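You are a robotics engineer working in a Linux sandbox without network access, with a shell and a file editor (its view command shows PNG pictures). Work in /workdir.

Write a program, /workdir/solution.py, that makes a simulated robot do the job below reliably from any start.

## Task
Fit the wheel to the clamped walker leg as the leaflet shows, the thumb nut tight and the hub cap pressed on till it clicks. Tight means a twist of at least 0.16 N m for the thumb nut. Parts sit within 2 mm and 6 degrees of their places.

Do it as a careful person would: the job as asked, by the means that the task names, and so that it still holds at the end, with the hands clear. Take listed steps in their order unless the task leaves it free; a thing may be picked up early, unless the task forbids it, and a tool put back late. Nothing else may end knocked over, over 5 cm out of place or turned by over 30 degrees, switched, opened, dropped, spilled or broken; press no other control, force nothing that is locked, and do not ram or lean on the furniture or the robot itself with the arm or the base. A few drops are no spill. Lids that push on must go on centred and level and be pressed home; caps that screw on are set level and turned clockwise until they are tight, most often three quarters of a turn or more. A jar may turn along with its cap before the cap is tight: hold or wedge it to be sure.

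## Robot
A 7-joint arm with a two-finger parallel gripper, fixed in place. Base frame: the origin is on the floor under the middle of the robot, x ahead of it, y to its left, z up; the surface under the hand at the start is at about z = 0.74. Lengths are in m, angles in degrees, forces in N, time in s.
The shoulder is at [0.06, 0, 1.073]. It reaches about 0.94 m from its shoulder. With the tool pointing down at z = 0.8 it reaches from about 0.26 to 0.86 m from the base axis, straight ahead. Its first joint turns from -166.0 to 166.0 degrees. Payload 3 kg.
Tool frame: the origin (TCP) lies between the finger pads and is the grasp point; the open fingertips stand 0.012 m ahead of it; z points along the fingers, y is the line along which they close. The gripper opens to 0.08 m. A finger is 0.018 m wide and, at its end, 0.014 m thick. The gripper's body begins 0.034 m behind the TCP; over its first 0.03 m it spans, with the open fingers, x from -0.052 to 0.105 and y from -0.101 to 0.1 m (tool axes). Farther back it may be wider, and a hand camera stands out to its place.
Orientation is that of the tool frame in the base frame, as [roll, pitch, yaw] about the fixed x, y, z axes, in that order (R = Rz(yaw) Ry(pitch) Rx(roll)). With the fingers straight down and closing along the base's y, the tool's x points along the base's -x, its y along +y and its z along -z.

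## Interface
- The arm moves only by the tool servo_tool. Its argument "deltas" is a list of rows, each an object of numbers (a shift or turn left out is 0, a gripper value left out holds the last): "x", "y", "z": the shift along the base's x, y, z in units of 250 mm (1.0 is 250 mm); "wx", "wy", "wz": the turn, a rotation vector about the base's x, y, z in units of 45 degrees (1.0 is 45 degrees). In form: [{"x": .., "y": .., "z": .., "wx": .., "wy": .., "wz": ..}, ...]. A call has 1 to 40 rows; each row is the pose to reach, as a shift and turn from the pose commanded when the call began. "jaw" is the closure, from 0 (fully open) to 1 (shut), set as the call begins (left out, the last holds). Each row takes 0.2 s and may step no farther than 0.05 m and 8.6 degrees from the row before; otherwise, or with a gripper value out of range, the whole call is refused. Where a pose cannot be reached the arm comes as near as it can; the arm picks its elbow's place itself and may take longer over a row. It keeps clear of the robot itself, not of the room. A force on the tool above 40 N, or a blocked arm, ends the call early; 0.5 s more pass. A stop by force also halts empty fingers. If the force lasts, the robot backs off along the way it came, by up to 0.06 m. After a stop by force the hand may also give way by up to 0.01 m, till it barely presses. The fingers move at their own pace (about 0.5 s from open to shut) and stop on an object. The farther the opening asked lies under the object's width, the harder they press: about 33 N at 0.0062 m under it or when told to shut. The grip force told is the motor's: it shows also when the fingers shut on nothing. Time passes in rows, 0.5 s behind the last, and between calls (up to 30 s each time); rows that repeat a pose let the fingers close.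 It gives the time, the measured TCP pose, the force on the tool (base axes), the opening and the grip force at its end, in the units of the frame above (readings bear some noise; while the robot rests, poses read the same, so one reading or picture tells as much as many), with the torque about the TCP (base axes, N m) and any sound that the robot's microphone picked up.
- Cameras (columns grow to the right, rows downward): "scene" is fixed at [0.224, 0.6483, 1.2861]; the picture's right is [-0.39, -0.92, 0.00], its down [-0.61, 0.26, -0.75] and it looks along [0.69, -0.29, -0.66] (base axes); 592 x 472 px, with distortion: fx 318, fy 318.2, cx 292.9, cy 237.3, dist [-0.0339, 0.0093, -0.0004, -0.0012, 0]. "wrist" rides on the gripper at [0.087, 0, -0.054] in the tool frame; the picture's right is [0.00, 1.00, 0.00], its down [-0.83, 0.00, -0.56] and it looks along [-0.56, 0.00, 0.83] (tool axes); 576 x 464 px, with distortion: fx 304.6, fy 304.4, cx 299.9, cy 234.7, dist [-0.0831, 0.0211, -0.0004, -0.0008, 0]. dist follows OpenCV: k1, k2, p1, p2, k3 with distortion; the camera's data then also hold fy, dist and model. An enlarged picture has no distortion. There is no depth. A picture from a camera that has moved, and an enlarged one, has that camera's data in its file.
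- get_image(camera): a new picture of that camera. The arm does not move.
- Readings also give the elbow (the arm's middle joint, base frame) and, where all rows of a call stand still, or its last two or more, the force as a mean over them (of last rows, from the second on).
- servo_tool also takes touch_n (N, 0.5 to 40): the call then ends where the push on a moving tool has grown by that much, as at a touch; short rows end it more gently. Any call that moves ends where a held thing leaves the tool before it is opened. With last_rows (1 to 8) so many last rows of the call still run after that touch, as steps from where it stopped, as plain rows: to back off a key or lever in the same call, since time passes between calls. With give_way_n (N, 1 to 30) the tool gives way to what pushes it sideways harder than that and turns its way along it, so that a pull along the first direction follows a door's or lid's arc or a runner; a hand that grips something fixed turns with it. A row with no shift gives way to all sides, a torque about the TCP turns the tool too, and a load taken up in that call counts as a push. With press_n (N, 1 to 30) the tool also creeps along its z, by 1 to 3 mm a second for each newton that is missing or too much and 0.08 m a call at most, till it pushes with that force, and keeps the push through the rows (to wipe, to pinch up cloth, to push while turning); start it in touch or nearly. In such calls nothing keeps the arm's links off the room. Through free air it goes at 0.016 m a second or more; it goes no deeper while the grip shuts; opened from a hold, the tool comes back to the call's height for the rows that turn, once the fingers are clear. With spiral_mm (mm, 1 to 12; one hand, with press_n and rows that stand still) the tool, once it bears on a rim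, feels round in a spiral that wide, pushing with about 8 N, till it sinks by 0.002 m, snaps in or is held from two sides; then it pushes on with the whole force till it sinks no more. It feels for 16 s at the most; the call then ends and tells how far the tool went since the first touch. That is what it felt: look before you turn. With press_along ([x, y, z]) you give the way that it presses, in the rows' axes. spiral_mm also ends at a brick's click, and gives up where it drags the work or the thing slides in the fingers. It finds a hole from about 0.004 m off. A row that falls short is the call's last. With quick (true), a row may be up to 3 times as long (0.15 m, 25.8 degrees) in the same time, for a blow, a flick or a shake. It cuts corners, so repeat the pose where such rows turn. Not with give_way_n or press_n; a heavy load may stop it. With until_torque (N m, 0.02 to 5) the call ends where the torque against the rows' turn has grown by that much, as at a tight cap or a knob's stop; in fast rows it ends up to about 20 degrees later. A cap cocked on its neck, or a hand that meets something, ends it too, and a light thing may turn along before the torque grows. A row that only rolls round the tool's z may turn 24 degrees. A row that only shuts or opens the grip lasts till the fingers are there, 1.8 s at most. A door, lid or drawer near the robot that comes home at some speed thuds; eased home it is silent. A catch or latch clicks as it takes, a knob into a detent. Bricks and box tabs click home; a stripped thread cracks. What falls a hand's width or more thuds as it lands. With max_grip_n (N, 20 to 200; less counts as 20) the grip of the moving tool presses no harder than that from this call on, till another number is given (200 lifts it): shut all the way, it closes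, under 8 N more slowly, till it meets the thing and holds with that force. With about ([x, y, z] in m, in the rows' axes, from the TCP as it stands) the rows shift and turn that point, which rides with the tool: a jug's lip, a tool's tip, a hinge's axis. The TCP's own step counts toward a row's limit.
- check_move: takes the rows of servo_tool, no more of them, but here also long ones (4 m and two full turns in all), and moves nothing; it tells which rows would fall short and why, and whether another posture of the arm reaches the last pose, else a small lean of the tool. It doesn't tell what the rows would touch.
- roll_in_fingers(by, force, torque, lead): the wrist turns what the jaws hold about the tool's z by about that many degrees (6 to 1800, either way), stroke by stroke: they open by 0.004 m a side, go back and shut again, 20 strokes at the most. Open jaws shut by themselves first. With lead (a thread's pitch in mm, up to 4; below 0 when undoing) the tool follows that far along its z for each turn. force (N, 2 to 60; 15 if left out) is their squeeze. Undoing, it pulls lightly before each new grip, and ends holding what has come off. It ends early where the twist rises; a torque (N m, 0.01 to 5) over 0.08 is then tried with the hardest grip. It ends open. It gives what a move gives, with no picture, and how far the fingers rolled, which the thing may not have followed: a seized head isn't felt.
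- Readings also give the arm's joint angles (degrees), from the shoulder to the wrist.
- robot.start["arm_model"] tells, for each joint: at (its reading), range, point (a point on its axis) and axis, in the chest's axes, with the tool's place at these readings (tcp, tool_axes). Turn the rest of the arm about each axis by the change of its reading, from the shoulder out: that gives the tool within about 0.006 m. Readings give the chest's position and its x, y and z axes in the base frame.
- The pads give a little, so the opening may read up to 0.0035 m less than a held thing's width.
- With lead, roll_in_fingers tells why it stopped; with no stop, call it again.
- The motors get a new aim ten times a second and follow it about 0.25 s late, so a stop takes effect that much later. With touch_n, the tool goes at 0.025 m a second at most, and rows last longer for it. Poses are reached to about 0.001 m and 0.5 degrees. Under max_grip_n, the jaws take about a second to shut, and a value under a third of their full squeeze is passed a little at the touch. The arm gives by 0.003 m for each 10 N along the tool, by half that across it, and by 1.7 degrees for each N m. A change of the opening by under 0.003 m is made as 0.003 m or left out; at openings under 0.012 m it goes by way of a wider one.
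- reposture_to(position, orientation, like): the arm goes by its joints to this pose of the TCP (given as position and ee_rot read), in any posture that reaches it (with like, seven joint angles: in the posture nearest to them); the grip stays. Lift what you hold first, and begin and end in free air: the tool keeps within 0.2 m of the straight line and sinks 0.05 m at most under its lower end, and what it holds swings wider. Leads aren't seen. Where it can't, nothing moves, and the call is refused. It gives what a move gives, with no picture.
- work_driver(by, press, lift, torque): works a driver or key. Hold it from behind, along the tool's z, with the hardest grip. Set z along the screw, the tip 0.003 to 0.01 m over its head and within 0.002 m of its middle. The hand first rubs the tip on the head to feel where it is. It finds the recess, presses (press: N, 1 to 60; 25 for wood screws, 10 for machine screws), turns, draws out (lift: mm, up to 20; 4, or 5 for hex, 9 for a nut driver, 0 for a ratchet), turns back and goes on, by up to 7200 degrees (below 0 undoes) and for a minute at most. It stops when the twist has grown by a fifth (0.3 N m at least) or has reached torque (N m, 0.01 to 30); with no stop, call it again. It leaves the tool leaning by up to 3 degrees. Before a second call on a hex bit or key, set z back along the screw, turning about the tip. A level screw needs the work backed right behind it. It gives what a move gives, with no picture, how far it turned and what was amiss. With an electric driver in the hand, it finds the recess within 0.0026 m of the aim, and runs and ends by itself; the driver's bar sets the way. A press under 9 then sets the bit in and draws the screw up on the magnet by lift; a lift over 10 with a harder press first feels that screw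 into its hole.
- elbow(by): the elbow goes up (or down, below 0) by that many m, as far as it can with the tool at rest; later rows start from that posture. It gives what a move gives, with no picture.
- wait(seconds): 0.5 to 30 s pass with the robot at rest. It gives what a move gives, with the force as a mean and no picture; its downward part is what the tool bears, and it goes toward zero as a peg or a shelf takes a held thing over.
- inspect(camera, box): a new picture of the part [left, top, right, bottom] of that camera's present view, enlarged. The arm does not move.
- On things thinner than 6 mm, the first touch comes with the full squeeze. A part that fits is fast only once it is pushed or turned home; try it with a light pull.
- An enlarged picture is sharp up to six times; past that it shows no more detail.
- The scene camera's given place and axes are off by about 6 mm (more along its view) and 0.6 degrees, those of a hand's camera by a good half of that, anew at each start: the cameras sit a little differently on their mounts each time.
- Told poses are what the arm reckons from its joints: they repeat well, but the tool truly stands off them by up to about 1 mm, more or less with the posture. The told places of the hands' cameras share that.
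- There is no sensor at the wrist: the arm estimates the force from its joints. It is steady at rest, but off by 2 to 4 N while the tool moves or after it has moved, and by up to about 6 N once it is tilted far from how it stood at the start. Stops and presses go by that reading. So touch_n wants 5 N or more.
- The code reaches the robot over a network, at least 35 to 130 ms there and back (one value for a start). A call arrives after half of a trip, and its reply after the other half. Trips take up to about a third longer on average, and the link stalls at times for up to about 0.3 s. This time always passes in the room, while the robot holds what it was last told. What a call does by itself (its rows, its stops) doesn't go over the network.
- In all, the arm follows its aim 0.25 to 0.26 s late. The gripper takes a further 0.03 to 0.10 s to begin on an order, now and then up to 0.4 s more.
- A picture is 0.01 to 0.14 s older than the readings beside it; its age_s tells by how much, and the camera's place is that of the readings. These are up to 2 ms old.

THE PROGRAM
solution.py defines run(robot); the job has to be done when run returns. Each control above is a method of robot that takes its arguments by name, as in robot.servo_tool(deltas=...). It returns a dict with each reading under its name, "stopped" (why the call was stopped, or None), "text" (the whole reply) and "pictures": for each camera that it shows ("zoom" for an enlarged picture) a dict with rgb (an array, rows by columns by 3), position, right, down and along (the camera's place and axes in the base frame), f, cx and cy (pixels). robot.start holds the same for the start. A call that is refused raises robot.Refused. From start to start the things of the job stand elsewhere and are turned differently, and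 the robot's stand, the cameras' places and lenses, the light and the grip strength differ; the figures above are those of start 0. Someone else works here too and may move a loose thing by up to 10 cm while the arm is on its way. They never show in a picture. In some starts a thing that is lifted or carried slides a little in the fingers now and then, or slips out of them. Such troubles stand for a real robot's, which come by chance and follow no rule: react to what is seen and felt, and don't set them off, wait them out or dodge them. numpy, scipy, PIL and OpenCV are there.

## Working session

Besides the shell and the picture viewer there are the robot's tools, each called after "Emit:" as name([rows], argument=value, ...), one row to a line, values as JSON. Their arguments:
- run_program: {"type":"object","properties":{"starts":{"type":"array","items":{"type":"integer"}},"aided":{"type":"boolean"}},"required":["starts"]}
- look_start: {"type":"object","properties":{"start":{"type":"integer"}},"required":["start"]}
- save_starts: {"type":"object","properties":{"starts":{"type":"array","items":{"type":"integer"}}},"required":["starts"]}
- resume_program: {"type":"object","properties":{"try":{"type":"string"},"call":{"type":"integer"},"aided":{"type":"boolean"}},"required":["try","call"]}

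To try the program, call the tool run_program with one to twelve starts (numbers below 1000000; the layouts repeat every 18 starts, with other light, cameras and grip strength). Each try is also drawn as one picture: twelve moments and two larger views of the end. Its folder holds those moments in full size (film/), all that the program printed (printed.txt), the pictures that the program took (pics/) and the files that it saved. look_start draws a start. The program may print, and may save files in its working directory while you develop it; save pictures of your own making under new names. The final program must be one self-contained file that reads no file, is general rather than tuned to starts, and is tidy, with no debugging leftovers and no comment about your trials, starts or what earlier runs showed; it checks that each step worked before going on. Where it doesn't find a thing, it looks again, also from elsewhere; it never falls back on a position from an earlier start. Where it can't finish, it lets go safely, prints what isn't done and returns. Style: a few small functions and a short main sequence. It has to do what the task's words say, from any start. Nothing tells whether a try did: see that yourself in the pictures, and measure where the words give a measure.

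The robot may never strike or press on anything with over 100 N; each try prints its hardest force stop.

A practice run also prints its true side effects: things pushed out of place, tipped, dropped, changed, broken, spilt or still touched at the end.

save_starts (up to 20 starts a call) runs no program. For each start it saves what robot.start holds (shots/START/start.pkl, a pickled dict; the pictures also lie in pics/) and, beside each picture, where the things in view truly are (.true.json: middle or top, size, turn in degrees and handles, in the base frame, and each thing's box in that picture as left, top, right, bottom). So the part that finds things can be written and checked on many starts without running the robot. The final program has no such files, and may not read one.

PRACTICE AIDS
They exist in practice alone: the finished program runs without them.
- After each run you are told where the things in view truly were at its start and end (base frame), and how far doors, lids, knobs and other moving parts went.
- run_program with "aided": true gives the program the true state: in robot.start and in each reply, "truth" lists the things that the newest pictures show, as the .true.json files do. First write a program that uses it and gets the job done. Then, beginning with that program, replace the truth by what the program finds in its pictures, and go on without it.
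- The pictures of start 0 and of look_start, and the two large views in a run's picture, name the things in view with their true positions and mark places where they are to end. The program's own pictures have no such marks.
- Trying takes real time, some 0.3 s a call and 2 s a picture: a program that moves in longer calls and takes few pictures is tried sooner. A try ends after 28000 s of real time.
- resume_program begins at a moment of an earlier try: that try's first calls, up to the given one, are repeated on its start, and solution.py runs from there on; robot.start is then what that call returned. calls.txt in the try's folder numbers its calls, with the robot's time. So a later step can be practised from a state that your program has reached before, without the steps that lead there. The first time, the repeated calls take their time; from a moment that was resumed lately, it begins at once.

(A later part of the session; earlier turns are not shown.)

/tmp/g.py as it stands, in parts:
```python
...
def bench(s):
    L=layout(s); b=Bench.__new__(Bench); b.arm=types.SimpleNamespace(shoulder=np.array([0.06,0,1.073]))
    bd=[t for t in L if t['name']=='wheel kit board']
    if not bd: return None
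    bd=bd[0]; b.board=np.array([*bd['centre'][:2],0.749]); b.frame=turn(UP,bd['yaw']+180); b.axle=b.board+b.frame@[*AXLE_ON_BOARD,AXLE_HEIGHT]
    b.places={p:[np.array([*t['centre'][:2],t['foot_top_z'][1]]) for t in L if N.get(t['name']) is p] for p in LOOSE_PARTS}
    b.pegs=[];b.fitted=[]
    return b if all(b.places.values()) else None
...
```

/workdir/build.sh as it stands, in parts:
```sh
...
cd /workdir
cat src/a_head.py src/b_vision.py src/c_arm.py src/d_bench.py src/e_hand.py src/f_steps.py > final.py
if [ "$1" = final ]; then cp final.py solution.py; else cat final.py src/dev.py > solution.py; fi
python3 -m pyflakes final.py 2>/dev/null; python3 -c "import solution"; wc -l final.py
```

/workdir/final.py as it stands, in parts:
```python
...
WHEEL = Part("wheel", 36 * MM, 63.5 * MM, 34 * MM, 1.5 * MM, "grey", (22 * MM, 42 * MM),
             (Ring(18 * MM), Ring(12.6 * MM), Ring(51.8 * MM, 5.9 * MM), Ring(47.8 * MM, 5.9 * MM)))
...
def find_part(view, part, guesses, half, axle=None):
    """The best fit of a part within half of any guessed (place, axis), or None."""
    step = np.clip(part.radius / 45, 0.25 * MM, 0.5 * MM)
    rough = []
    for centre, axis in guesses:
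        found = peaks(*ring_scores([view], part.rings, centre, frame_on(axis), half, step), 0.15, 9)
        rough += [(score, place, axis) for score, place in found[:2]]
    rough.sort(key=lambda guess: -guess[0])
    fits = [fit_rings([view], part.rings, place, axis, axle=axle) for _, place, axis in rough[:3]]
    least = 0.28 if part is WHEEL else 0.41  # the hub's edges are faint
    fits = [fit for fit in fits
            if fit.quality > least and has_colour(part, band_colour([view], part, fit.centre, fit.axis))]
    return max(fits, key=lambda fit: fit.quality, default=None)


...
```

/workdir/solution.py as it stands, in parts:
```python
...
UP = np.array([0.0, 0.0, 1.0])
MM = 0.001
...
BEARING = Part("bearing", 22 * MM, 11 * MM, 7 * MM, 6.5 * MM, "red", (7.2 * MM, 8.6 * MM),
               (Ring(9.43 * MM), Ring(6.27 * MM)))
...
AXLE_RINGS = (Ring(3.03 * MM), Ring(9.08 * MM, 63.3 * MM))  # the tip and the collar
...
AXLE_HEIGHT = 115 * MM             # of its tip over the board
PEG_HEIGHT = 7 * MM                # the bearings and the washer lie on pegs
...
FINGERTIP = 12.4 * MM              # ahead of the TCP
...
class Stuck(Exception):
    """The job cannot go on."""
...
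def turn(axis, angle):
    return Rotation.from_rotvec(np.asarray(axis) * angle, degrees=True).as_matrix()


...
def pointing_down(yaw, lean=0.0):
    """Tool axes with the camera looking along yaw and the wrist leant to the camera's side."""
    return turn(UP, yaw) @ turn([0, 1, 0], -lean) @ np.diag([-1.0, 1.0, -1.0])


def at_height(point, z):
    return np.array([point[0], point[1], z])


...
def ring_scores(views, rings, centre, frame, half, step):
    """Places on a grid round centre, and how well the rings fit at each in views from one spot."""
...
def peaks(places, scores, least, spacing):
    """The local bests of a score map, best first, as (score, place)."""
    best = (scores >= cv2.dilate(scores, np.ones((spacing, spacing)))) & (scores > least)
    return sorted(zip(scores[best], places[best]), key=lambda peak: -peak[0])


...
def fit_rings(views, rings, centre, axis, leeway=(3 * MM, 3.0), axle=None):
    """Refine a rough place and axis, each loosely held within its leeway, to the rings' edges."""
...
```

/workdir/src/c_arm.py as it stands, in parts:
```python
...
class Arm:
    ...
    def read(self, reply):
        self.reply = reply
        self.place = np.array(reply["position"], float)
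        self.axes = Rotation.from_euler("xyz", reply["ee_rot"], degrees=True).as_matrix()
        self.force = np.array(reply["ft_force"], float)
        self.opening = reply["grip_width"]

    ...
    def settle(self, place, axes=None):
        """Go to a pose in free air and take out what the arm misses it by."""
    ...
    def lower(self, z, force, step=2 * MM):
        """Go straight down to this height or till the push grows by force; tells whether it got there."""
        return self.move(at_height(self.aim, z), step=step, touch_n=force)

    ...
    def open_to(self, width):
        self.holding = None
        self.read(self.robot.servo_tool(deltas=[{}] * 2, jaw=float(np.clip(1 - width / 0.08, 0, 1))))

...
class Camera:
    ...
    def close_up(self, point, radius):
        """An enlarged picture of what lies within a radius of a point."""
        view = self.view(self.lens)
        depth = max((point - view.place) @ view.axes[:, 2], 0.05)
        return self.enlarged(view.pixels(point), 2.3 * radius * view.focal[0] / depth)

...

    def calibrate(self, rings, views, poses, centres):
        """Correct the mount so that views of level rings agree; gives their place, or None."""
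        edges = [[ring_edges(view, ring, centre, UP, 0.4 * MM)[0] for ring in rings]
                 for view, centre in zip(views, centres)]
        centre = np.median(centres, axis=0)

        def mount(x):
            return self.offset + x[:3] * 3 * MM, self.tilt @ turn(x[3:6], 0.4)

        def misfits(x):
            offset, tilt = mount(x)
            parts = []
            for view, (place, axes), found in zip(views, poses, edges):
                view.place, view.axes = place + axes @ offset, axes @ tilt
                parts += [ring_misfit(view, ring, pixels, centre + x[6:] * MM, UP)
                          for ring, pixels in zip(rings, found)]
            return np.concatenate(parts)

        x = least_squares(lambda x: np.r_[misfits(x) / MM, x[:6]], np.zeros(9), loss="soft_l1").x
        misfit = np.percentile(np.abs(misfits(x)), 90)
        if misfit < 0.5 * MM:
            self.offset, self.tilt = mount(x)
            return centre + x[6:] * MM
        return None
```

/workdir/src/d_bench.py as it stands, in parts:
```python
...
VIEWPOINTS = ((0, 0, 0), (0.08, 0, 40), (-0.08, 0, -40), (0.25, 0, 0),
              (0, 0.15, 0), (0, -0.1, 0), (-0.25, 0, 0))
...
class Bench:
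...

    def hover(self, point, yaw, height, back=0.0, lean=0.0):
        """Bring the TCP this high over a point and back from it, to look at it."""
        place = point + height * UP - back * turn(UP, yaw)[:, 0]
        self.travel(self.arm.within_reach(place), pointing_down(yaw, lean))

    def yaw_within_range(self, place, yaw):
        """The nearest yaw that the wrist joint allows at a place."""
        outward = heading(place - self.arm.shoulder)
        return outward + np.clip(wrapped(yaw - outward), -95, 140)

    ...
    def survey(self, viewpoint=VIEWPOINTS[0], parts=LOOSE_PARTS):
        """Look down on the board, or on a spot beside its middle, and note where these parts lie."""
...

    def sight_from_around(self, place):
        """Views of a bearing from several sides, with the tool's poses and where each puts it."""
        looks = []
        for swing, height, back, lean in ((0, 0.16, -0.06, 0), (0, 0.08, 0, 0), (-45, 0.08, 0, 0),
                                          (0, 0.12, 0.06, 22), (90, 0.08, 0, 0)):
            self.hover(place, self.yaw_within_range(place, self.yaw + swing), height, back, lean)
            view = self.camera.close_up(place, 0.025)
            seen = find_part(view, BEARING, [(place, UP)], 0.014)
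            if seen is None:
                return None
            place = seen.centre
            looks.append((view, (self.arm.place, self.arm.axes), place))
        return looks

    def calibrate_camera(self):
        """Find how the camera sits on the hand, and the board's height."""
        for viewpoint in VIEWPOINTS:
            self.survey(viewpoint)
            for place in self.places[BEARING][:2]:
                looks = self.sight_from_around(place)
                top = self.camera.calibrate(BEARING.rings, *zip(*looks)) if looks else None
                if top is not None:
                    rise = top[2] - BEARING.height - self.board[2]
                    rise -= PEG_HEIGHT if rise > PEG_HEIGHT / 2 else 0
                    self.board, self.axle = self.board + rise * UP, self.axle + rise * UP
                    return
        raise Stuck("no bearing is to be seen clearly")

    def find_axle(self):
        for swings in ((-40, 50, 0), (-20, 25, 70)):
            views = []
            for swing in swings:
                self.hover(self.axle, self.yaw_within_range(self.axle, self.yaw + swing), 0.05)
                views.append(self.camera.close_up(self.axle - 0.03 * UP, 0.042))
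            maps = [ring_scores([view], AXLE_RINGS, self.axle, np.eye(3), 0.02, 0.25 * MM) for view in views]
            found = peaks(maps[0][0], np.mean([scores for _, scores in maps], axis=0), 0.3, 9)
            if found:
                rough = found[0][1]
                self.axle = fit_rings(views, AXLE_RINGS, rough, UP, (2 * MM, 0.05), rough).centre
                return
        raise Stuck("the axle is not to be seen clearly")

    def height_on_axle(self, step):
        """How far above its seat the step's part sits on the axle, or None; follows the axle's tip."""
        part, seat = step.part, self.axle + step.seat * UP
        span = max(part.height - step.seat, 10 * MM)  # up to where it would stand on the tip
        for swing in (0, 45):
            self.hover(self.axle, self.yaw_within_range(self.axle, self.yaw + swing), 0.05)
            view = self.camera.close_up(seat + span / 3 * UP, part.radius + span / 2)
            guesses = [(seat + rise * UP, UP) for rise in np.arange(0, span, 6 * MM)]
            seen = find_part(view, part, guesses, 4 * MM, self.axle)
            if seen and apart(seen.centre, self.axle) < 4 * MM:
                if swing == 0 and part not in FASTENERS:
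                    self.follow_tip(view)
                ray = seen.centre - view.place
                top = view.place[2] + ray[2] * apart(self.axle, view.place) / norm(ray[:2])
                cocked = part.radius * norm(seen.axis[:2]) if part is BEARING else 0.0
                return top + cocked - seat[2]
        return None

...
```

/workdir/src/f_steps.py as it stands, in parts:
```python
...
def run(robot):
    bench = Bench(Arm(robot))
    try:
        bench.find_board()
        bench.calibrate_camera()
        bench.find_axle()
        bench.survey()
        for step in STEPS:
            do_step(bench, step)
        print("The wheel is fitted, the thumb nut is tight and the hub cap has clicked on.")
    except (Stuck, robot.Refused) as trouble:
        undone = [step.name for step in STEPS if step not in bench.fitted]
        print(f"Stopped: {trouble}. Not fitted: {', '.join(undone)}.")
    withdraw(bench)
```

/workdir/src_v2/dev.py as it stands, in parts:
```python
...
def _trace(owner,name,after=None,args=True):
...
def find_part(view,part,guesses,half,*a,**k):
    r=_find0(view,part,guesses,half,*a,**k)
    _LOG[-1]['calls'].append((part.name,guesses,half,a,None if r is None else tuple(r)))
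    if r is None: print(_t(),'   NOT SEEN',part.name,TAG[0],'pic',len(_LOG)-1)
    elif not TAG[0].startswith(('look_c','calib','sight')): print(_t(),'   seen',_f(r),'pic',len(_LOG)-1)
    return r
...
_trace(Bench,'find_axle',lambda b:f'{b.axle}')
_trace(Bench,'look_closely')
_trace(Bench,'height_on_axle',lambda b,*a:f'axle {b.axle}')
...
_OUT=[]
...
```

```bash
cd /workdir; cp -r src src_v3; python3 - <<'EOF'
import re
p='src/c_arm.py'; s=open(p).read()
i=s.index('    def calibrate(self, rings')
s=s[:i]+'''    def calibrate(self, looks):
        """Correct the mount so that looks at one thing agree; gives that thing's place, or None."""
        def mount(x):
            return self.offset + x[:3] * 3 * MM, self.tilt @ turn(x[3:], 0.35)

        def places(x):
            offset, tilt = mount(x)
            return np.array([place + axes @ (offset + tilt @ sight) for place, axes, sight in looks])

        def misfits(x):
            return (places(x) - places(x).mean(axis=0)).ravel()

        x = least_squares(lambda x: np.r_[misfits(x) / (0.33 * MM), x], np.zeros(6)).x
        if np.abs(misfits(x)).max() > 2 * MM:
            return None
        agreed = places(x).mean(axis=0)
        self.offset, self.tilt = mount(x)
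        return agreed


'''
open(p,'w').write(s)

p='src/d_bench.py'; s=open(p).read()
i=s.index('    def sight_from_around'); j=s.index('    def height_on_axle')
s=s[:i]+'''    def sight_from_around(self, place):
        """Looks at a bearing from several sides: the tool's pose and its place in camera axes, or None."""
        looks = []
        for swing, height, back in ((0, 0.16, -0.06), (0, 0.08, 0), (-45, 0.08, 0), (90, 0.08, 0)):
            self.hover(place, self.yaw_within_range(place, self.yaw + swing), height, back)
            view = self.camera.close_up(place, 0.025)
            seen = find_part(view, BEARING, [(place, UP)], 0.014)
            if seen is None:
                return None
            place = seen.centre
            looks.append((self.arm.place, self.arm.axes, (place - view.place) @ view.axes))
        return looks

    def shift_heights(self, rise):
        self.board, self.axle = self.board + rise * UP, self.axle + rise * UP

    def calibrate_camera(self):
        """Find how the camera sits on the hand, and about how high the board is."""
        for viewpoint in VIEWPOINTS:
            self.survey(viewpoint)
            for place in self.places[BEARING][:2]:
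                looks = self.sight_from_around(place)
                top = self.camera.calibrate(looks) if looks else None
                if top is not None:
                    self.shift_heights(top[2] - BEARING.height - PEG_HEIGHT - self.board[2])
                    return
        raise Stuck("no bearing is to be seen clearly")

    def find_axle(self):
        """Look at the axle from three sides, for both heights that the bearing may have lain at."""
        for swings in ((-40, 50, 0), (-20, 25, 70)):
            views, found = [], []
            for swing in swings:
                self.hover(self.axle, self.yaw_within_range(self.axle, self.yaw + swing), 0.05)
                views.append(self.camera.close_up(self.axle - 0.03 * UP, 0.045))
            for tip in (self.axle, self.axle + PEG_HEIGHT * UP):
                maps = [ring_scores([view], AXLE_RINGS, tip, np.eye(3), 0.02, 0.25 * MM) for view in views]
                found += peaks(maps[0][0], np.mean([scores for _, scores in maps], axis=0), 0.3, 9)
            if found:
                _, rough = max(found, key=lambda peak: peak[0])
                self.axle = fit_rings(views, AXLE_RINGS, rough, UP, (2 * MM, 0.05), rough).centre
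                self.board = at_height(self.board, self.axle[2] - AXLE_HEIGHT)
                return
        raise Stuck("the axle is not to be seen clearly")

    def feel_axle(self):
        """Touch the tip with the shut fingers, as pictures do not tell how high the camera sits."""
        arm = self.arm
        arm.open_to(0)
        touches = [self.axle[2] + FINGERTIP + 15 * MM]
        for step in (2 * MM, 0.5 * MM, 0.5 * MM, 0.5 * MM):
            arm.settle(at_height(self.axle, touches[-1] + 2.5 * MM), pointing_down(self.yaw))
            arm.lower(self.axle[2] + FINGERTIP - 15 * MM, 6, step)
            touches.append(arm.place[2])
            print("TOUCH", step, arm.place[2], arm.force, arm.aim[2], arm.reply["text"][:0])
        rise = touches[-1] - FINGERTIP - self.axle[2]
        self.camera.offset = self.camera.offset + rise * UP @ arm.axes
        self.shift_heights(rise)

'''+s[j:]
s=s.replace('''    def hover(self, point, yaw, height, back=0.0, lean=0.0):''','''    def hover(self, point, yaw, height, back=0.0):''').replace("pointing_down(yaw, lean))\n\n    def yaw_within","pointing_down(yaw))\n\n    def yaw_within")
open(p,'w').write(s)

p='src/f_steps.py'; s=open(p).read()
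s=s.replace("        bench.find_axle()\n","        bench.find_axle()\n        bench.feel_axle()\n")
open(p,'w').write(s)
p='src/dev.py'; s=open(p).read()
s=s.replace("_trace(Bench,'look_closely')","_trace(Bench,'feel_axle',lambda b:f'{b.axle} {b.camera.offset}')\n_trace(Bench,'look_closely')")
open(p,'w').write(s)
open('src/cal_test.py','w').write('''
_run1=run
def do_step(bench, step):
    raise Stuck("test over")
def print(*a):
    s=' '.join(map(str,a)); _OUT.append(s)
    if any(k in s for k in ('TOUCH','feel_axle','find_axle','calibrate_cam','NOT SEEN','Stopped')): _b.print(s)
''')
EOF
grep -n "lean" src/d_bench.py; ./build.sh; cat src/cal_test.py >> solution.py
```

```text
1099 final.py
```

Emit:
run_program(starts=[4001,4000,4003,4005])

```text
start 4001: the program ran to its end; ended at 83 s after 51 calls; force stops 0; side effects: none; picture: runs/040_start4001/film.png
truly, at the start (base frame, m): spacer sleeve middle [0.665, -0.137, 0.756], turned -133.0 degrees; wheel bearing middle [0.477, -0.237, 0.759], turned -135.0 degrees; walker wheel middle [0.801, 0.03, 0.766], turned -81.0 degrees; wheel bearing middle [0.53, -0.29, 0.759], turned -135.0 degrees; brass washer middle [0.53, -0.184, 0.758], turned -135.0 degrees; thumb nut middle [0.591, -0.146, 0.755], turned 163.0 degrees; hub cap middle [0.714, -0.12, 0.757], turned 129.0 degrees; day cup middle [0.45, -0.484, 0.755], turned -135.0 degrees; day cup middle [0.398, -0.535, 0.755], turned -135.0 degrees; day cup middle [0.346, -0.587, 0.755], turned -135.0 degrees; day cup middle [0.514, -0.518, 0.755], turned -135.0 degrees; day cup middle [0.463, -0.569, 0.755], turned -135.0 degrees; day cup middle [0.412, -0.62, 0.755], turned -135.0 degrees
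truly, at the end (base frame, m): spacer sleeve middle [0.665, -0.137, 0.756], turned -133.0 degrees; wheel bearing middle [0.477, -0.237, 0.759], turned -135.0 degrees; walker wheel middle [0.801, 0.03, 0.766], turned -81.0 degrees; wheel bearing middle [0.53, -0.29, 0.759], turned -135.0 degrees; brass washer middle [0.53, -0.184, 0.758], turned -135.0 degrees; thumb nut middle [0.591, -0.146, 0.755], turned 163.0 degrees; hub cap middle [0.714, -0.12, 0.757], turned 129.0 degrees; wheel kit board middle [0.672, -0.148, 0.75], turned -135.0 degrees; clamped walker leg middle [0.67, -0.27, 0.806], turned -135.0 degrees
[  34.8] calibrate_camera  -> None [ 0.0834  0.0046 -0.0526] [ 0.668  -0.1549  0.7517]
[  46.7] find_axle  -> None [ 0.7473 -0.1942  0.8665]
TOUCH 0.002 0.8757 [ 0.4 -1.   1.4] 0.8757 
TOUCH 0.0005 0.8757 [ 0.9 -1.1  0.3] 0.8757 
TOUCH 0.0005 0.8755 [ 0.1 -0.3 -0.1] 0.8755 
TOUCH 0.0005 0.8756 [-0.2 -0.2  0.8] 0.8756 
[  68.4] feel_axle  -> None [ 0.7473 -0.1942  0.8632] [ 0.0834  0.0046 -0.0493]
Stopped: test over. Not fitted: spacer sleeve, lower bearing, wheel, upper bearing, washer, thumb nut, hub cap.

start 4000: the program ran to its end; ended at 84 s after 51 calls; force stops 0; side effects: none; picture: runs/040_start4000/film.png
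truly, at the start (base frame, m): spacer sleeve middle [0.439, 0.433, 0.756], turned 121.0 degrees; wheel bearing middle [0.455, 0.27, 0.759], turned -90.0 degrees; walker wheel middle [0.469, 0.597, 0.766], turned -86.0 degrees; wheel bearing middle [0.53, 0.27, 0.759], turned -90.0 degrees; brass washer middle [0.455, 0.345, 0.758], turned -90.0 degrees; thumb nut middle [0.497, 0.396, 0.755], turned -108.0 degrees; hub cap middle [0.542, 0.477, 0.757], turned 2.0 degrees; day cup middle [0.61, 0.003, 0.755], turned -90.0 degrees; day cup middle [0.61, 0.076, 0.755], turned -90.0 degrees; day cup middle [0.61, -0.07, 0.755], turned -90.0 degrees; day cup middle [0.68, 0.025, 0.755], turned -90.0 degrees; day cup middle [0.68, 0.097, 0.755], turned -90.0 degrees; day cup middle [0.68, -0.047, 0.755], turned -90.0 degrees
truly, at the end (base frame, m): spacer sleeve middle [0.439, 0.433, 0.756], turned 121.0 degrees; wheel bearing middle [0.455, 0.27, 0.759], turned -90.0 degrees; walker wheel middle [0.469, 0.597, 0.766], turned -86.0 degrees; wheel bearing middle [0.53, 0.27, 0.759], turned -90.0 degrees; brass washer middle [0.455, 0.345, 0.758], turned -90.0 degrees; thumb nut middle [0.497, 0.396, 0.755], turned -108.0 degrees; hub cap middle [0.542, 0.477, 0.757], turned 2.0 degrees; wheel kit board middle [0.53, 0.47, 0.75], turned -90.0 degrees; clamped walker leg middle [0.615, 0.383, 0.806], turned -90.0 degrees; walker wheel leaflet middle [0.848, 0.477, 0.873], turned -81.0 degrees
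[  36.5] calibrate_camera  -> None [ 0.0888 -0.0027 -0.0521] [0.5261 0.4692 0.7446]
[  48.3] find_axle  -> None [0.6149 0.4901 0.8598]
TOUCH 0.002 0.8765 [1.5 1.6 1.8] 0.8765 
TOUCH 0.0005 0.8765 [1.1 2.1 1.7] 0.8765 
TOUCH 0.0005 0.8766 [1.3 1.9 3.5] 0.8766 
TOUCH 0.0005 0.8764 [1.2 2.8 1.7] 0.8764 
[  68.6] feel_axle  -> None [0.6149 0.4901 0.864 ] [ 0.0888 -0.0027 -0.0562]
Stopped: test over. Not fitted: spacer sleeve, lower bearing, wheel, upper bearing, washer, thumb nut, hub cap.

start 4003: the program ran to its end; ended at 85 s after 51 calls; force stops 0; side effects: none; picture: runs/040_start4003/film.png
truly, at the start (base frame, m): spacer sleeve middle [0.489, 0.441, 0.756], turned -110.0 degrees; wheel bearing middle [0.405, 0.22, 0.759], turned -90.0 degrees; walker wheel middle [0.415, 0.565, 0.766], turned -34.0 degrees; wheel bearing middle [0.48, 0.22, 0.759], turned -90.0 degrees; brass washer middle [0.405, 0.295, 0.758], turned -90.0 degrees; thumb nut middle [0.411, 0.342, 0.755], turned -177.0 degrees; hub cap middle [0.487, 0.335, 0.757], turned -56.0 degrees; clamped walker leg middle [0.565, 0.333, 0.806], turned -90.0 degrees; wheel kit board middle [0.48, 0.42, 0.75], turned -90.0 degrees; day cup middle [0.56, 0.026, 0.755], turned -90.0 degrees; day cup middle [0.63, 0.047, 0.755], turned -90.0 degrees
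truly, at the end (base frame, m): spacer sleeve middle [0.489, 0.441, 0.756], turned -110.0 degrees; wheel bearing middle [0.405, 0.22, 0.759], turned -90.0 degrees; walker wheel middle [0.415, 0.565, 0.766], turned -34.0 degrees; wheel bearing middle [0.48, 0.22, 0.759], turned -90.0 degrees; brass washer middle [0.405, 0.295, 0.758], turned -90.0 degrees; thumb nut middle [0.411, 0.342, 0.755], turned -177.0 degrees; hub cap middle [0.487, 0.335, 0.757], turned -56.0 degrees; wheel kit board middle [0.48, 0.42, 0.75], turned -90.0 degrees; clamped walker leg middle [0.565, 0.333, 0.806], turned -90.0 degrees
[  35.8] calibrate_camera  -> None [ 0.0857  0.0003 -0.0522] [0.4823 0.42   0.7533]
[  48.0] find_axle  -> None [0.565  0.4407 0.8682]
TOUCH 0.002 0.877 [-0.2  0.   1.1] 0.877 
TOUCH 0.0005 0.8769 [ 0.6 -2.5  1.7] 0.8769 
TOUCH 0.0005 0.8766 [-0.4 -0.7  1.6] 0.8766 
TOUCH 0.0005 0.8766 [-0.7 -1.6  1.9] 0.8766 
[  69.7] feel_axle  -> None [0.565  0.4407 0.8642] [ 0.0857  0.0003 -0.0482]
Stopped: test over. Not fitted: spacer sleeve, lower bearing, wheel, upper bearing, washer, thumb nut, hub cap.

start 4005: the program ran to its end; ended at 84 s after 50 calls; force stops 0; side effects: none; picture: runs/040_start4005/film.png
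truly, at the start (base frame, m): spacer sleeve middle [0.433, 0.449, 0.756], turned -169.0 degrees; wheel bearing middle [0.555, 0.23, 0.759], turned -45.0 degrees; walker wheel middle [0.385, 0.562, 0.766], turned -67.0 degrees; wheel bearing middle [0.608, 0.283, 0.759], turned -45.0 degrees; brass washer middle [0.502, 0.283, 0.758], turned -45.0 degrees; thumb nut middle [0.426, 0.319, 0.755], turned 61.0 degrees; hub cap middle [0.489, 0.413, 0.757], turned -76.0 degrees; wheel kit board middle [0.467, 0.424, 0.75], turned -45.0 degrees; clamped walker leg middle [0.589, 0.422, 0.806], turned -45.0 degrees
truly, at the end (base frame, m): spacer sleeve middle [0.433, 0.449, 0.756], turned -169.0 degrees; wheel bearing middle [0.555, 0.23, 0.759], turned -45.0 degrees; walker wheel middle [0.385, 0.562, 0.766], turned -67.0 degrees; wheel bearing middle [0.608, 0.283, 0.759], turned -45.0 degrees; brass washer middle [0.502, 0.283, 0.758], turned -45.0 degrees; thumb nut middle [0.426, 0.319, 0.755], turned 61.0 degrees; hub cap middle [0.489, 0.413, 0.757], turned -76.0 degrees; wheel kit board middle [0.467, 0.424, 0.75], turned -45.0 degrees; clamped walker leg middle [0.589, 0.423, 0.806], turned -45.0 degrees
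[  34.6] calibrate_camera  -> None [ 0.0874 -0.0012 -0.0525] [0.4651 0.4227 0.7465]
[  47.1] find_axle  -> None [0.5129 0.4986 0.8615]
TOUCH 0.002 0.8765 [2.2 0.1 2.8] 0.8765 
TOUCH 0.0005 0.8765 [2.  0.2 2.3] 0.8765 
TOUCH 0.0005 0.8765 [1.9 0.6 2.8] 0.8765 
TOUCH 0.0005 0.8762 [1.5 1.1 1.8] 0.8762 
[  67.5] feel_axle  -> None [0.5129 0.4986 0.8638] [ 0.0873 -0.0012 -0.0548]
Stopped: test over. Not fitted: spacer sleeve, lower bearing, wheel, upper bearing, washer, thumb nut, hub cap.
```

```bash
cd /workdir; python3 - <<'EOF'
p='src/d_bench.py'; s=open(p).read()
i=s.index('    def feel_axle'); j=s.index('    def height_on_axle')
s=s[:i]+'''    def feel_axle(self):
        """Touch the tip till two touches agree: pictures do not tell how high the camera sits."""
        arm, expected = self.arm, self.axle[2] + FINGERTIP
        arm.open_to(0)
        rise = 15 * MM
        for _ in range(4):
            arm.settle(at_height(self.axle, expected + rise + 3 * MM), pointing_down(self.yaw))
            if arm.lower(expected - 15 * MM, 6):
                break
            before, rise = rise, arm.place[2] - expected
            if abs(rise - before) < MM:
                self.camera.offset = self.camera.offset + rise * UP @ arm.axes
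                self.shift_heights(rise)
                return
        raise Stuck("the axle is not to be felt where it was seen")

'''+s[j:]
open(p,'w').write(s)
p='src/b_vision.py'; s=open(p).read()
s=s.replace('''    least = 0.28 if part is WHEEL else 0.41  # the hub's edges are faint
''','''    least = {WHEEL: 0.28, BEARING: 0.55}.get(part, 0.41)  # the hub's edges are faint, the seal's are sharp
''')
open(p,'w').write(s)
EOF
./build.sh; awk 'length>110' final.py
```

```text
1101 final.py
```

Emit:
run_program(starts=[4001,4012,4013,4014,4015,4016,4017,4018,4019,4020,4021,4022])

```text
start 4001: the program ran to its end; ended at 518 s after 265 calls; force stops 0; side effects: none; picture: runs/041_start4001/film.png
truly, at the start (base frame, m): spacer sleeve middle [0.665, -0.137, 0.756], turned -133.0 degrees; wheel bearing middle [0.477, -0.237, 0.759], turned -135.0 degrees; walker wheel middle [0.801, 0.03, 0.766], turned -81.0 degrees; wheel bearing middle [0.53, -0.29, 0.759], turned -135.0 degrees; brass washer middle [0.53, -0.184, 0.758], turned -135.0 degrees; thumb nut middle [0.591, -0.146, 0.755], turned 163.0 degrees; hub cap middle [0.714, -0.12, 0.757], turned 129.0 degrees; day cup middle [0.45, -0.484, 0.755], turned -135.0 degrees; day cup middle [0.398, -0.535, 0.755], turned -135.0 degrees; day cup middle [0.346, -0.587, 0.755], turned -135.0 degrees; day cup middle [0.514, -0.518, 0.755], turned -135.0 degrees; day cup middle [0.463, -0.569, 0.755], turned -135.0 degrees; day cup middle [0.412, -0.62, 0.755], turned -135.0 degrees
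truly, at the end (base frame, m): walker wheel middle [0.746, -0.194, 0.834], turned -81.0 degrees; hub cap middle [0.746, -0.194, 0.868], turned 127.0 degrees; clamped walker leg middle [0.67, -0.27, 0.806], turned -135.0 degrees; wheel kit board middle [0.672, -0.148, 0.75], turned -135.0 degrees; walker wheel leaflet middle [0.836, -0.465, 0.873], turned -128.0 degrees
[ 516.0] The wheel is fitted, the thumb nut is tight and the hub cap has clicked on.
[ 518.0] pictures 43 cpu 48.3 wall 578

start 4012: the program ran to its end; ended at 505 s after 255 calls; force stops 0; side effects: none; picture: runs/041_start4012/film.png
truly, at the start (base frame, m): spacer sleeve middle [0.5, 0.415, 0.756], turned -23.0 degrees; wheel bearing middle [0.405, 0.17, 0.759], turned -90.0 degrees; walker wheel middle [0.488, 0.533, 0.766], turned -56.0 degrees; wheel bearing middle [0.48, 0.17, 0.759], turned -90.0 degrees; brass washer middle [0.405, 0.245, 0.758], turned -90.0 degrees; thumb nut middle [0.388, 0.321, 0.755], turned 29.0 degrees; hub cap middle [0.457, 0.329, 0.757], turned -144.0 degrees; day cup middle [0.56, -0.024, 0.755], turned -90.0 degrees; day cup middle [0.56, -0.097, 0.755], turned -90.0 degrees; day cup middle [0.63, -0.075, 0.755], turned -90.0 degrees; day cup middle [0.63, -0.003, 0.755], turned -90.0 degrees; day cup middle [0.56, -0.17, 0.755], turned -90.0 degrees; day cup middle [0.63, -0.147, 0.755], turned -90.0 degrees; timer battery middle [0.71, -0.063, 0.769], turned -90.0 degrees; timer battery middle [0.71, -0.017, 0.769], turned -90.0 degrees; battery block middle [0.71, -0.04, 0.749], turned -90.0 degrees
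truly, at the end (base frame, m): walker wheel middle [0.565, 0.39, 0.834], turned -56.0 degrees; hub cap middle [0.565, 0.39, 0.868], turned -134.0 degrees; clamped walker leg middle [0.565, 0.283, 0.806], turned -90.0 degrees; wheel kit board middle [0.48, 0.37, 0.75], turned -90.0 degrees; walker wheel leaflet middle [0.816, 0.472, 0.873], turned -83.0 degrees
[ 503.1] The wheel is fitted, the thumb nut is tight and the hub cap has clicked on.
[ 505.1] pictures 42 cpu 48.7 wall 599

start 4013: the program ran to its end; ended at 542 s after 279 calls; force stops 0; side effects: none; picture: runs/041_start4013/film.png
truly, at the start (base frame, m): spacer sleeve middle [0.443, 0.497, 0.756], turned 7.0 degrees; wheel bearing middle [0.405, 0.27, 0.759], turned -90.0 degrees; walker wheel middle [0.386, 0.632, 0.766], turned -19.0 degrees; wheel bearing middle [0.48, 0.27, 0.759], turned -90.0 degrees; brass washer middle [0.405, 0.345, 0.758], turned -90.0 degrees; thumb nut middle [0.383, 0.466, 0.755], turned 164.0 degrees; hub cap middle [0.465, 0.444, 0.757], turned 89.0 degrees; wheel kit board middle [0.48, 0.47, 0.75], turned -90.0 degrees; clamped walker leg middle [0.565, 0.382, 0.806], turned -90.0 degrees
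truly, at the end (base frame, m): walker wheel middle [0.566, 0.49, 0.834], turned -19.0 degrees; hub cap middle [0.565, 0.49, 0.868], turned 88.0 degrees; clamped walker leg middle [0.565, 0.383, 0.806], turned -90.0 degrees; wheel kit board middle [0.48, 0.47, 0.75], turned -90.0 degrees; walker wheel leaflet middle [0.819, 0.359, 0.873], turned -95.0 degrees
[  85.7] Another attempt is needed: the spacer sleeve is not in the fingers.
[ 540.0] The wheel is fitted, the thumb nut is tight and the hub cap has clicked on.
[ 542.1] pictures 52 cpu 66.1 wall 613

start 4014: the program ran to its end; ended at 549 s after 285 calls; force stops 0; side effects: none; picture: runs/041_start4014/film.png
truly, at the start (base frame, m): spacer sleeve middle [0.529, 0.388, 0.756], turned 49.0 degrees; wheel bearing middle [0.455, 0.22, 0.759], turned -90.0 degrees; walker wheel middle [0.522, 0.63, 0.766], turned -5.0 degrees; wheel bearing middle [0.53, 0.22, 0.759], turned -90.0 degrees; brass washer middle [0.455, 0.295, 0.758], turned -90.0 degrees; thumb nut middle [0.518, 0.502, 0.755], turned 47.0 degrees; hub cap middle [0.525, 0.32, 0.757], turned -90.0 degrees; wheel kit board middle [0.53, 0.42, 0.75], turned -90.0 degrees; clamped walker leg middle [0.615, 0.332, 0.806], turned -90.0 degrees
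truly, at the end (base frame, m): walker wheel middle [0.616, 0.44, 0.834], turned -5.0 degrees; hub cap middle [0.615, 0.44, 0.868], turned -90.0 degrees; clamped walker leg middle [0.615, 0.333, 0.806], turned -90.0 degrees; wheel kit board middle [0.53, 0.42, 0.75], turned -90.0 degrees; walker wheel leaflet middle [0.896, 0.491, 0.873], turned -77.0 degrees
[ 546.8] The wheel is fitted, the thumb nut is tight and the hub cap has clicked on.
[ 548.8] pictures 51 cpu 66.2 wall 618

start 4015: the program ran to its end; ended at 496 s after 253 calls; force stops 0; side effects: none; picture: runs/041_start4015/film.png
truly, at the start (base frame, m): spacer sleeve middle [0.332, 0.473, 0.756], turned -135.0 degrees; wheel bearing middle [0.355, 0.27, 0.759], turned -90.0 degrees; walker wheel middle [0.394, 0.659, 0.766], turned 139.0 degrees; wheel bearing middle [0.43, 0.27, 0.759], turned -90.0 degrees; brass washer middle [0.355, 0.345, 0.758], turned -90.0 degrees; thumb nut middle [0.4, 0.452, 0.755], turned 137.0 degrees; hub cap middle [0.425, 0.37, 0.757], turned -90.0 degrees; day cup middle [0.51, 0.076, 0.755], turned -90.0 degrees; day cup middle [0.58, 0.097, 0.755], turned -90.0 degrees; day cup middle [0.51, 0.003, 0.755], turned -90.0 degrees; day cup middle [0.58, 0.025, 0.755], turned -90.0 degrees; timer battery middle [0.66, 0.083, 0.769], turned -90.0 degrees; timer battery middle [0.66, 0.037, 0.769], turned -90.0 degrees; battery block middle [0.66, 0.06, 0.749], turned -90.0 degrees; day cup middle [0.51, -0.07, 0.755], turned -90.0 degrees; day cup middle [0.58, -0.047, 0.755], turned -90.0 degrees
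truly, at the end (base frame, m): walker wheel middle [0.516, 0.49, 0.834], turned 139.0 degrees; hub cap middle [0.515, 0.49, 0.868], turned -90.0 degrees; clamped walker leg middle [0.515, 0.382, 0.806], turned -90.0 degrees; wheel kit board middle [0.43, 0.47, 0.75], turned -90.0 degrees; walker wheel leaflet middle [0.814, 0.375, 0.873], turned -80.0 degrees
[ 494.2] The wheel is fitted, the thumb nut is tight and the hub cap has clicked on.
[ 496.2] pictures 42 cpu 47.9 wall 576

start 4016: the program ran to its end; ended at 477 s after 243 calls; force stops 0; side effects: none; picture: runs/041_start4016/film.png
truly, at the start (base frame, m): spacer sleeve middle [0.44, 0.47, 0.756], turned -131.0 degrees; wheel bearing middle [0.405, 0.22, 0.759], turned -90.0 degrees; walker wheel middle [0.411, 0.609, 0.766], turned -162.0 degrees; wheel bearing middle [0.48, 0.22, 0.759], turned -90.0 degrees; brass washer middle [0.405, 0.295, 0.758], turned -90.0 degrees; thumb nut middle [0.379, 0.369, 0.755], turned 142.0 degrees; hub cap middle [0.441, 0.392, 0.757], turned -162.0 degrees; wheel kit board middle [0.48, 0.42, 0.75], turned -90.0 degrees; clamped walker leg middle [0.565, 0.333, 0.806], turned -90.0 degrees
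truly, at the end (base frame, m): walker wheel middle [0.565, 0.44, 0.834], turned -162.0 degrees; hub cap middle [0.565, 0.44, 0.868], turned -162.0 degrees; clamped walker leg middle [0.565, 0.333, 0.806], turned -90.0 degrees; wheel kit board middle [0.48, 0.42, 0.75], turned -90.0 degrees; walker wheel leaflet middle [0.834, 0.415, 0.873], turned -97.0 degrees
[ 474.5] The wheel is fitted, the thumb nut is tight and the hub cap has clicked on.
[ 476.4] pictures 41 cpu 47.5 wall 552

start 4017: the program ran to its end; ended at 555 s after 290 calls; force stops 0; side effects: none; picture: runs/041_start4017/film.png
truly, at the start (base frame, m): spacer sleeve middle [0.45, 0.546, 0.756], turned -179.0 degrees; wheel bearing middle [0.355, 0.37, 0.759], turned -90.0 degrees; walker wheel middle [0.329, 0.746, 0.766], turned 160.0 degrees; wheel bearing middle [0.43, 0.37, 0.759], turned -90.0 degrees; brass washer middle [0.355, 0.445, 0.758], turned -90.0 degrees; thumb nut middle [0.385, 0.529, 0.755], turned -63.0 degrees; hub cap middle [0.427, 0.617, 0.757], turned 128.0 degrees; day cup middle [0.51, 0.176, 0.755], turned -90.0 degrees; day cup middle [0.58, 0.197, 0.755], turned -90.0 degrees; day cup middle [0.51, 0.103, 0.755], turned -90.0 degrees; clamped walker leg middle [0.515, 0.482, 0.806], turned -90.0 degrees; day cup middle [0.58, 0.125, 0.755], turned -90.0 degrees; timer battery middle [0.66, 0.183, 0.769], turned -90.0 degrees
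truly, at the end (base frame, m): walker wheel middle [0.516, 0.59, 0.834], turned 130.0 degrees; hub cap middle [0.515, 0.59, 0.868], turned 127.0 degrees; clamped walker leg middle [0.515, 0.483, 0.806], turned -90.0 degrees; wheel kit board middle [0.43, 0.57, 0.75], turned -90.0 degrees; walker wheel leaflet middle [0.796, 0.493, 0.873], turned -89.0 degrees
[  85.8] Another attempt is needed: the spacer sleeve is not in the fingers.
[ 552.4] The wheel is fitted, the thumb nut is tight and the hub cap has clicked on.
[ 554.5] pictures 53 cpu 67.0 wall 648

start 4018: the program ran to its end; ended at 515 s after 262 calls; force stops 0; side effects: none; picture: runs/041_start4018/film.png
truly, at the start (base frame, m): spacer sleeve middle [0.439, 0.433, 0.756], turned 121.0 degrees; wheel bearing middle [0.455, 0.27, 0.759], turned -90.0 degrees; walker wheel middle [0.469, 0.597, 0.766], turned -86.0 degrees; wheel bearing middle [0.53, 0.27, 0.759], turned -90.0 degrees; brass washer middle [0.455, 0.345, 0.758], turned -90.0 degrees; thumb nut middle [0.497, 0.396, 0.755], turned -108.0 degrees; hub cap middle [0.542, 0.477, 0.757], turned 2.0 degrees; clamped walker leg middle [0.615, 0.382, 0.806], turned -90.0 degrees; wheel kit board middle [0.53, 0.47, 0.75], turned -90.0 degrees; day cup middle [0.61, 0.076, 0.755], turned -90.0 degrees; day cup middle [0.68, 0.097, 0.755], turned -90.0 degrees; day cup middle [0.61, 0.003, 0.755], turned -90.0 degrees
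truly, at the end (base frame, m): walker wheel middle [0.616, 0.49, 0.834], turned -86.0 degrees; hub cap middle [0.615, 0.49, 0.868], turned -27.0 degrees; clamped walker leg middle [0.615, 0.382, 0.806], turned -90.0 degrees; wheel kit board middle [0.53, 0.47, 0.75], turned -90.0 degrees; walker wheel leaflet middle [0.848, 0.477, 0.873], turned -81.0 degrees
[ 513.2] The wheel is fitted, the thumb nut is tight and the hub cap has clicked on.
[ 515.3] pictures 44 cpu 50.1 wall 580

start 4019: the program ran to its end; ended at 549 s after 271 calls; force stops 0; side effects: none; picture: runs/041_start4019/film.png
truly, at the start (base frame, m): spacer sleeve middle [0.665, -0.137, 0.756], turned -133.0 degrees; wheel bearing middle [0.477, -0.237, 0.759], turned -135.0 degrees; walker wheel middle [0.801, 0.03, 0.766], turned -81.0 degrees; wheel bearing middle [0.53, -0.29, 0.759], turned -135.0 degrees; brass washer middle [0.53, -0.184, 0.758], turned -135.0 degrees; thumb nut middle [0.591, -0.146, 0.755], turned 163.0 degrees; hub cap middle [0.714, -0.12, 0.757], turned 129.0 degrees; clamped walker leg middle [0.67, -0.271, 0.806], turned -135.0 degrees; wheel kit board middle [0.672, -0.149, 0.75], turned -135.0 degrees; day cup middle [0.45, -0.484, 0.755], turned -135.0 degrees
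truly, at the end (base frame, m): walker wheel middle [0.747, -0.195, 0.834], turned -81.0 degrees; hub cap middle [0.746, -0.195, 0.868], turned 125.0 degrees; clamped walker leg middle [0.67, -0.271, 0.806], turned -135.0 degrees; wheel kit board middle [0.672, -0.149, 0.75], turned -135.0 degrees; walker wheel leaflet middle [0.836, -0.465, 0.873], turned -128.0 degrees
[ 546.8] The wheel is fitted, the thumb nut is tight and the hub cap has clicked on.
[ 548.9] pictures 44 cpu 48.8 wall 597

start 4020: the program ran to its end; ended at 533 s after 271 calls; force stops 0; side effects: none; picture: runs/041_start4020/film.png
truly, at the start (base frame, m): spacer sleeve middle [0.38, 0.449, 0.756], turned -17.0 degrees; wheel bearing middle [0.405, 0.22, 0.759], turned -90.0 degrees; walker wheel middle [0.505, 0.608, 0.766], turned -136.0 degrees; wheel bearing middle [0.48, 0.22, 0.759], turned -90.0 degrees; brass washer middle [0.405, 0.295, 0.758], turned -90.0 degrees; thumb nut middle [0.444, 0.409, 0.755], turned 132.0 degrees; hub cap middle [0.47, 0.476, 0.757], turned 133.0 degrees
truly, at the end (base frame, m): walker wheel middle [0.566, 0.44, 0.834], turned -136.0 degrees; hub cap middle [0.565, 0.44, 0.868], turned 133.0 degrees; clamped walker leg middle [0.565, 0.332, 0.806], turned -90.0 degrees; wheel kit board middle [0.48, 0.42, 0.75], turned -90.0 degrees; walker wheel leaflet middle [0.811, 0.35, 0.873], turned -74.0 degrees
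[ 531.3] The wheel is fitted, the thumb nut is tight and the hub cap has clicked on.
[ 533.3] pictures 44 cpu 48.5 wall 578

start 4021: the program ran to its end; ended at 529 s after 270 calls; force stops 0; side effects: none; picture: runs/041_start4021/film.png
truly, at the start (base frame, m): spacer sleeve middle [0.489, 0.441, 0.756], turned -110.0 degrees; wheel bearing middle [0.405, 0.22, 0.759], turned -90.0 degrees; walker wheel middle [0.415, 0.565, 0.766], turned -34.0 degrees; wheel bearing middle [0.48, 0.22, 0.759], turned -90.0 degrees; brass washer middle [0.405, 0.295, 0.758], turned -90.0 degrees; thumb nut middle [0.411, 0.342, 0.755], turned -177.0 degrees; hub cap middle [0.487, 0.335, 0.757], turned -56.0 degrees; wheel kit board middle [0.48, 0.42, 0.75], turned -90.0 degrees; clamped walker leg middle [0.565, 0.332, 0.806], turned -90.0 degrees
truly, at the end (base frame, m): walker wheel middle [0.566, 0.44, 0.834], turned -34.0 degrees; hub cap middle [0.565, 0.44, 0.868], turned -56.0 degrees; clamped walker leg middle [0.565, 0.332, 0.806], turned -90.0 degrees; wheel kit board middle [0.48, 0.42, 0.75], turned -90.0 degrees; walker wheel leaflet middle [0.84, 0.402, 0.873], turned -87.0 degrees
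[ 527.1] The wheel is fitted, the thumb nut is tight and the hub cap has clicked on.
[ 529.2] pictures 44 cpu 52.6 wall 581

start 4022: the program ran to its end; ended at 520 s after 269 calls; force stops 0; side effects: none; picture: runs/041_start4022/film.png
truly, at the start (base frame, m): spacer sleeve middle [0.392, 0.336, 0.756], turned 55.0 degrees; wheel bearing middle [0.405, 0.17, 0.759], turned -90.0 degrees; walker wheel middle [0.372, 0.545, 0.766], turned 62.0 degrees; wheel bearing middle [0.48, 0.17, 0.759], turned -90.0 degrees; brass washer middle [0.405, 0.245, 0.758], turned -90.0 degrees; thumb nut middle [0.454, 0.331, 0.755], turned 130.0 degrees; hub cap middle [0.468, 0.423, 0.757], turned 66.0 degrees
truly, at the end (base frame, m): walker wheel middle [0.566, 0.39, 0.834], turned 61.0 degrees; hub cap middle [0.565, 0.39, 0.868], turned 65.0 degrees; clamped walker leg middle [0.565, 0.282, 0.806], turned -90.0 degrees; wheel kit board middle [0.48, 0.37, 0.75], turned -90.0 degrees; walker wheel leaflet middle [0.852, 0.333, 0.873], turned -105.0 degrees
[ 518.5] The wheel is fitted, the thumb nut is tight and the hub cap has clicked on.
[ 520.4] pictures 44 cpu 52.2 wall 585
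```

```bash
cd /workdir; cp -r src src_v3b; grep -h "feel_axle" runs/041_*/trace.txt; for s in 4013 4017; do echo == $s; awk '/feel_axle/,/height_on_axle/' runs/041_start$s/trace.txt | cut -c1-220; done; grep -h "height_on_axle" runs/041_*/trace.txt | awk '{for(i=1;i<=NF;i++) if($i=="->"){n=""; for(j=1;j<i;j++) if($j ~ /^[a-z]+$/) n=n"_"$j; print n, $(i+1)}}' | sort | awk '{a[$1]=a[$1]" "$2*1000} END{for(k in a) print k,a[k]}'
```

```text
[  59.7] feel_axle  -> None [ 0.747  -0.1941  0.8631] [ 0.0835  0.0045 -0.049 ]
[  57.7] feel_axle  -> None [0.5648 0.3906 0.8642] [ 0.088   0.001  -0.0543]
[  58.0] feel_axle  -> None [0.5648 0.4904 0.8637] [ 0.0841  0.0016 -0.0492]
[  59.3] feel_axle  -> None [0.6151 0.4401 0.8638] [ 0.0903  0.0044 -0.0558]
[  57.1] feel_axle  -> None [0.5148 0.4903 0.8635] [ 0.0886 -0.0017 -0.0627]
[  58.2] feel_axle  -> None [0.5638 0.4406 0.8636] [ 0.0863  0.0048 -0.0561]
[  58.9] feel_axle  -> None [0.5152 0.5902 0.8643] [ 0.0833  0.0014 -0.051 ]
[  56.4] feel_axle  -> None [0.6152 0.4896 0.8638] [ 0.0885 -0.0007 -0.0571]
[  60.4] feel_axle  -> None [ 0.7464 -0.1946  0.8642] [ 0.0845 -0.0028 -0.0578]
[  58.1] feel_axle  -> None [0.5652 0.4391 0.8627] [ 0.0861  0.0009 -0.0542]
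[  58.4] feel_axle  -> None [0.5651 0.4396 0.8635] [ 0.0849 -0.0011 -0.0562]
[  58.3] feel_axle  -> None [0.5647 0.3898 0.8637] [ 0.0824  0.0011 -0.0514]
== 4013
[  58.0] feel_axle  -> None [0.5648 0.4904 0.8637] [ 0.0841  0.0016 -0.0492]
[  60.9] survey  -> None wheel [[0.385, 0.632]]; hub cap [[0.464, 0.445]]; bearing [[0.479, 0.271], [0.404, 0.271], [0.462, 0.44]]; washer [[0.405, 0.345], [0.383, 0.467]]; thumb nut [[0.383, 0.467], [0.442, 0.498]]; spa
[  60.9] plan_grasp  spacer sleeve [0.4426 0.4974 0.7627] -> G([0.4426 0.4974 0.7637] yaw -10 lean 0) 
[  77.5] look_closely  spacer sleeve [0.4426 0.4974 0.7627] -> S([0.4429 0.4974 0.7625] tilt 0.1 q0.60) 
Another attempt is needed: the spacer sleeve is not in the fingers.
[  89.2]    NOT SEEN spacer sleeve height_on_axle:spacer sleeve pic 21
== 4017
[  58.9] feel_axle  -> None [0.5152 0.5902 0.8643] [ 0.0833  0.0014 -0.051 ]
[  61.9] survey  -> None wheel [[0.33, 0.747]]; hub cap [[0.427, 0.617]]; bearing [[0.354, 0.371], [0.429, 0.37], [0.424, 0.61]]; washer [[0.355, 0.445], [0.386, 0.529]]; thumb nut [[0.385, 0.53], [0.354, 0.446]]; spacer
[  61.9] plan_grasp  spacer sleeve [0.4504 0.5464 0.7633] -> G([0.4504 0.5464 0.7643] yaw -0 lean 0) 
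[  78.5] look_closely  spacer sleeve [0.4504 0.5464 0.7633] -> S([0.4501 0.5465 0.7632] tilt 0.9 q0.65) 
Another attempt is needed: the spacer sleeve is not in the fingers.
[  89.2]    NOT SEEN spacer sleeve height_on_axle:spacer sleeve pic 21
_wheel  0.1 0.3 0.4 0.4 0.4 0.5 0.6 0.6 0.8 0.8 1 1.4
_thumb_nut  0 0 -0.1 -0.1 -0.2 -0.3 -0.4 -0.5 -0.6 0.1 0.2 0.5
_spacer_sleeve  0 -0.1 -0.4 -0.5 -0.5 -0.7 -0.7 -0.8 -1.1 -1.2 0.1 0.1 0 0
_hub_cap  0 0 -0.1 -0.6 0 0.4 0.4 0.4 0.5 0.5 0.6 0.8
_upper_bearing  0.2 0.2 0.3 0.5 0.5 0.5 0.5 0.6 0.6 0.7 0.7 0.7 3.9 4.5 4.5 4.6 4.6 4.7 4.7 4.9
_washer  -0.1 -0.3 -0.3 -0.4 -0.4 -0.8 -3.9 0 0 0.1 0.1 0.2 1.1
_lower_bearing  -0.1 -0.3 -0.3 -0.3 -0.4 -0.4 -0.6 -0.7 0 0.1 0.1 0.1
```

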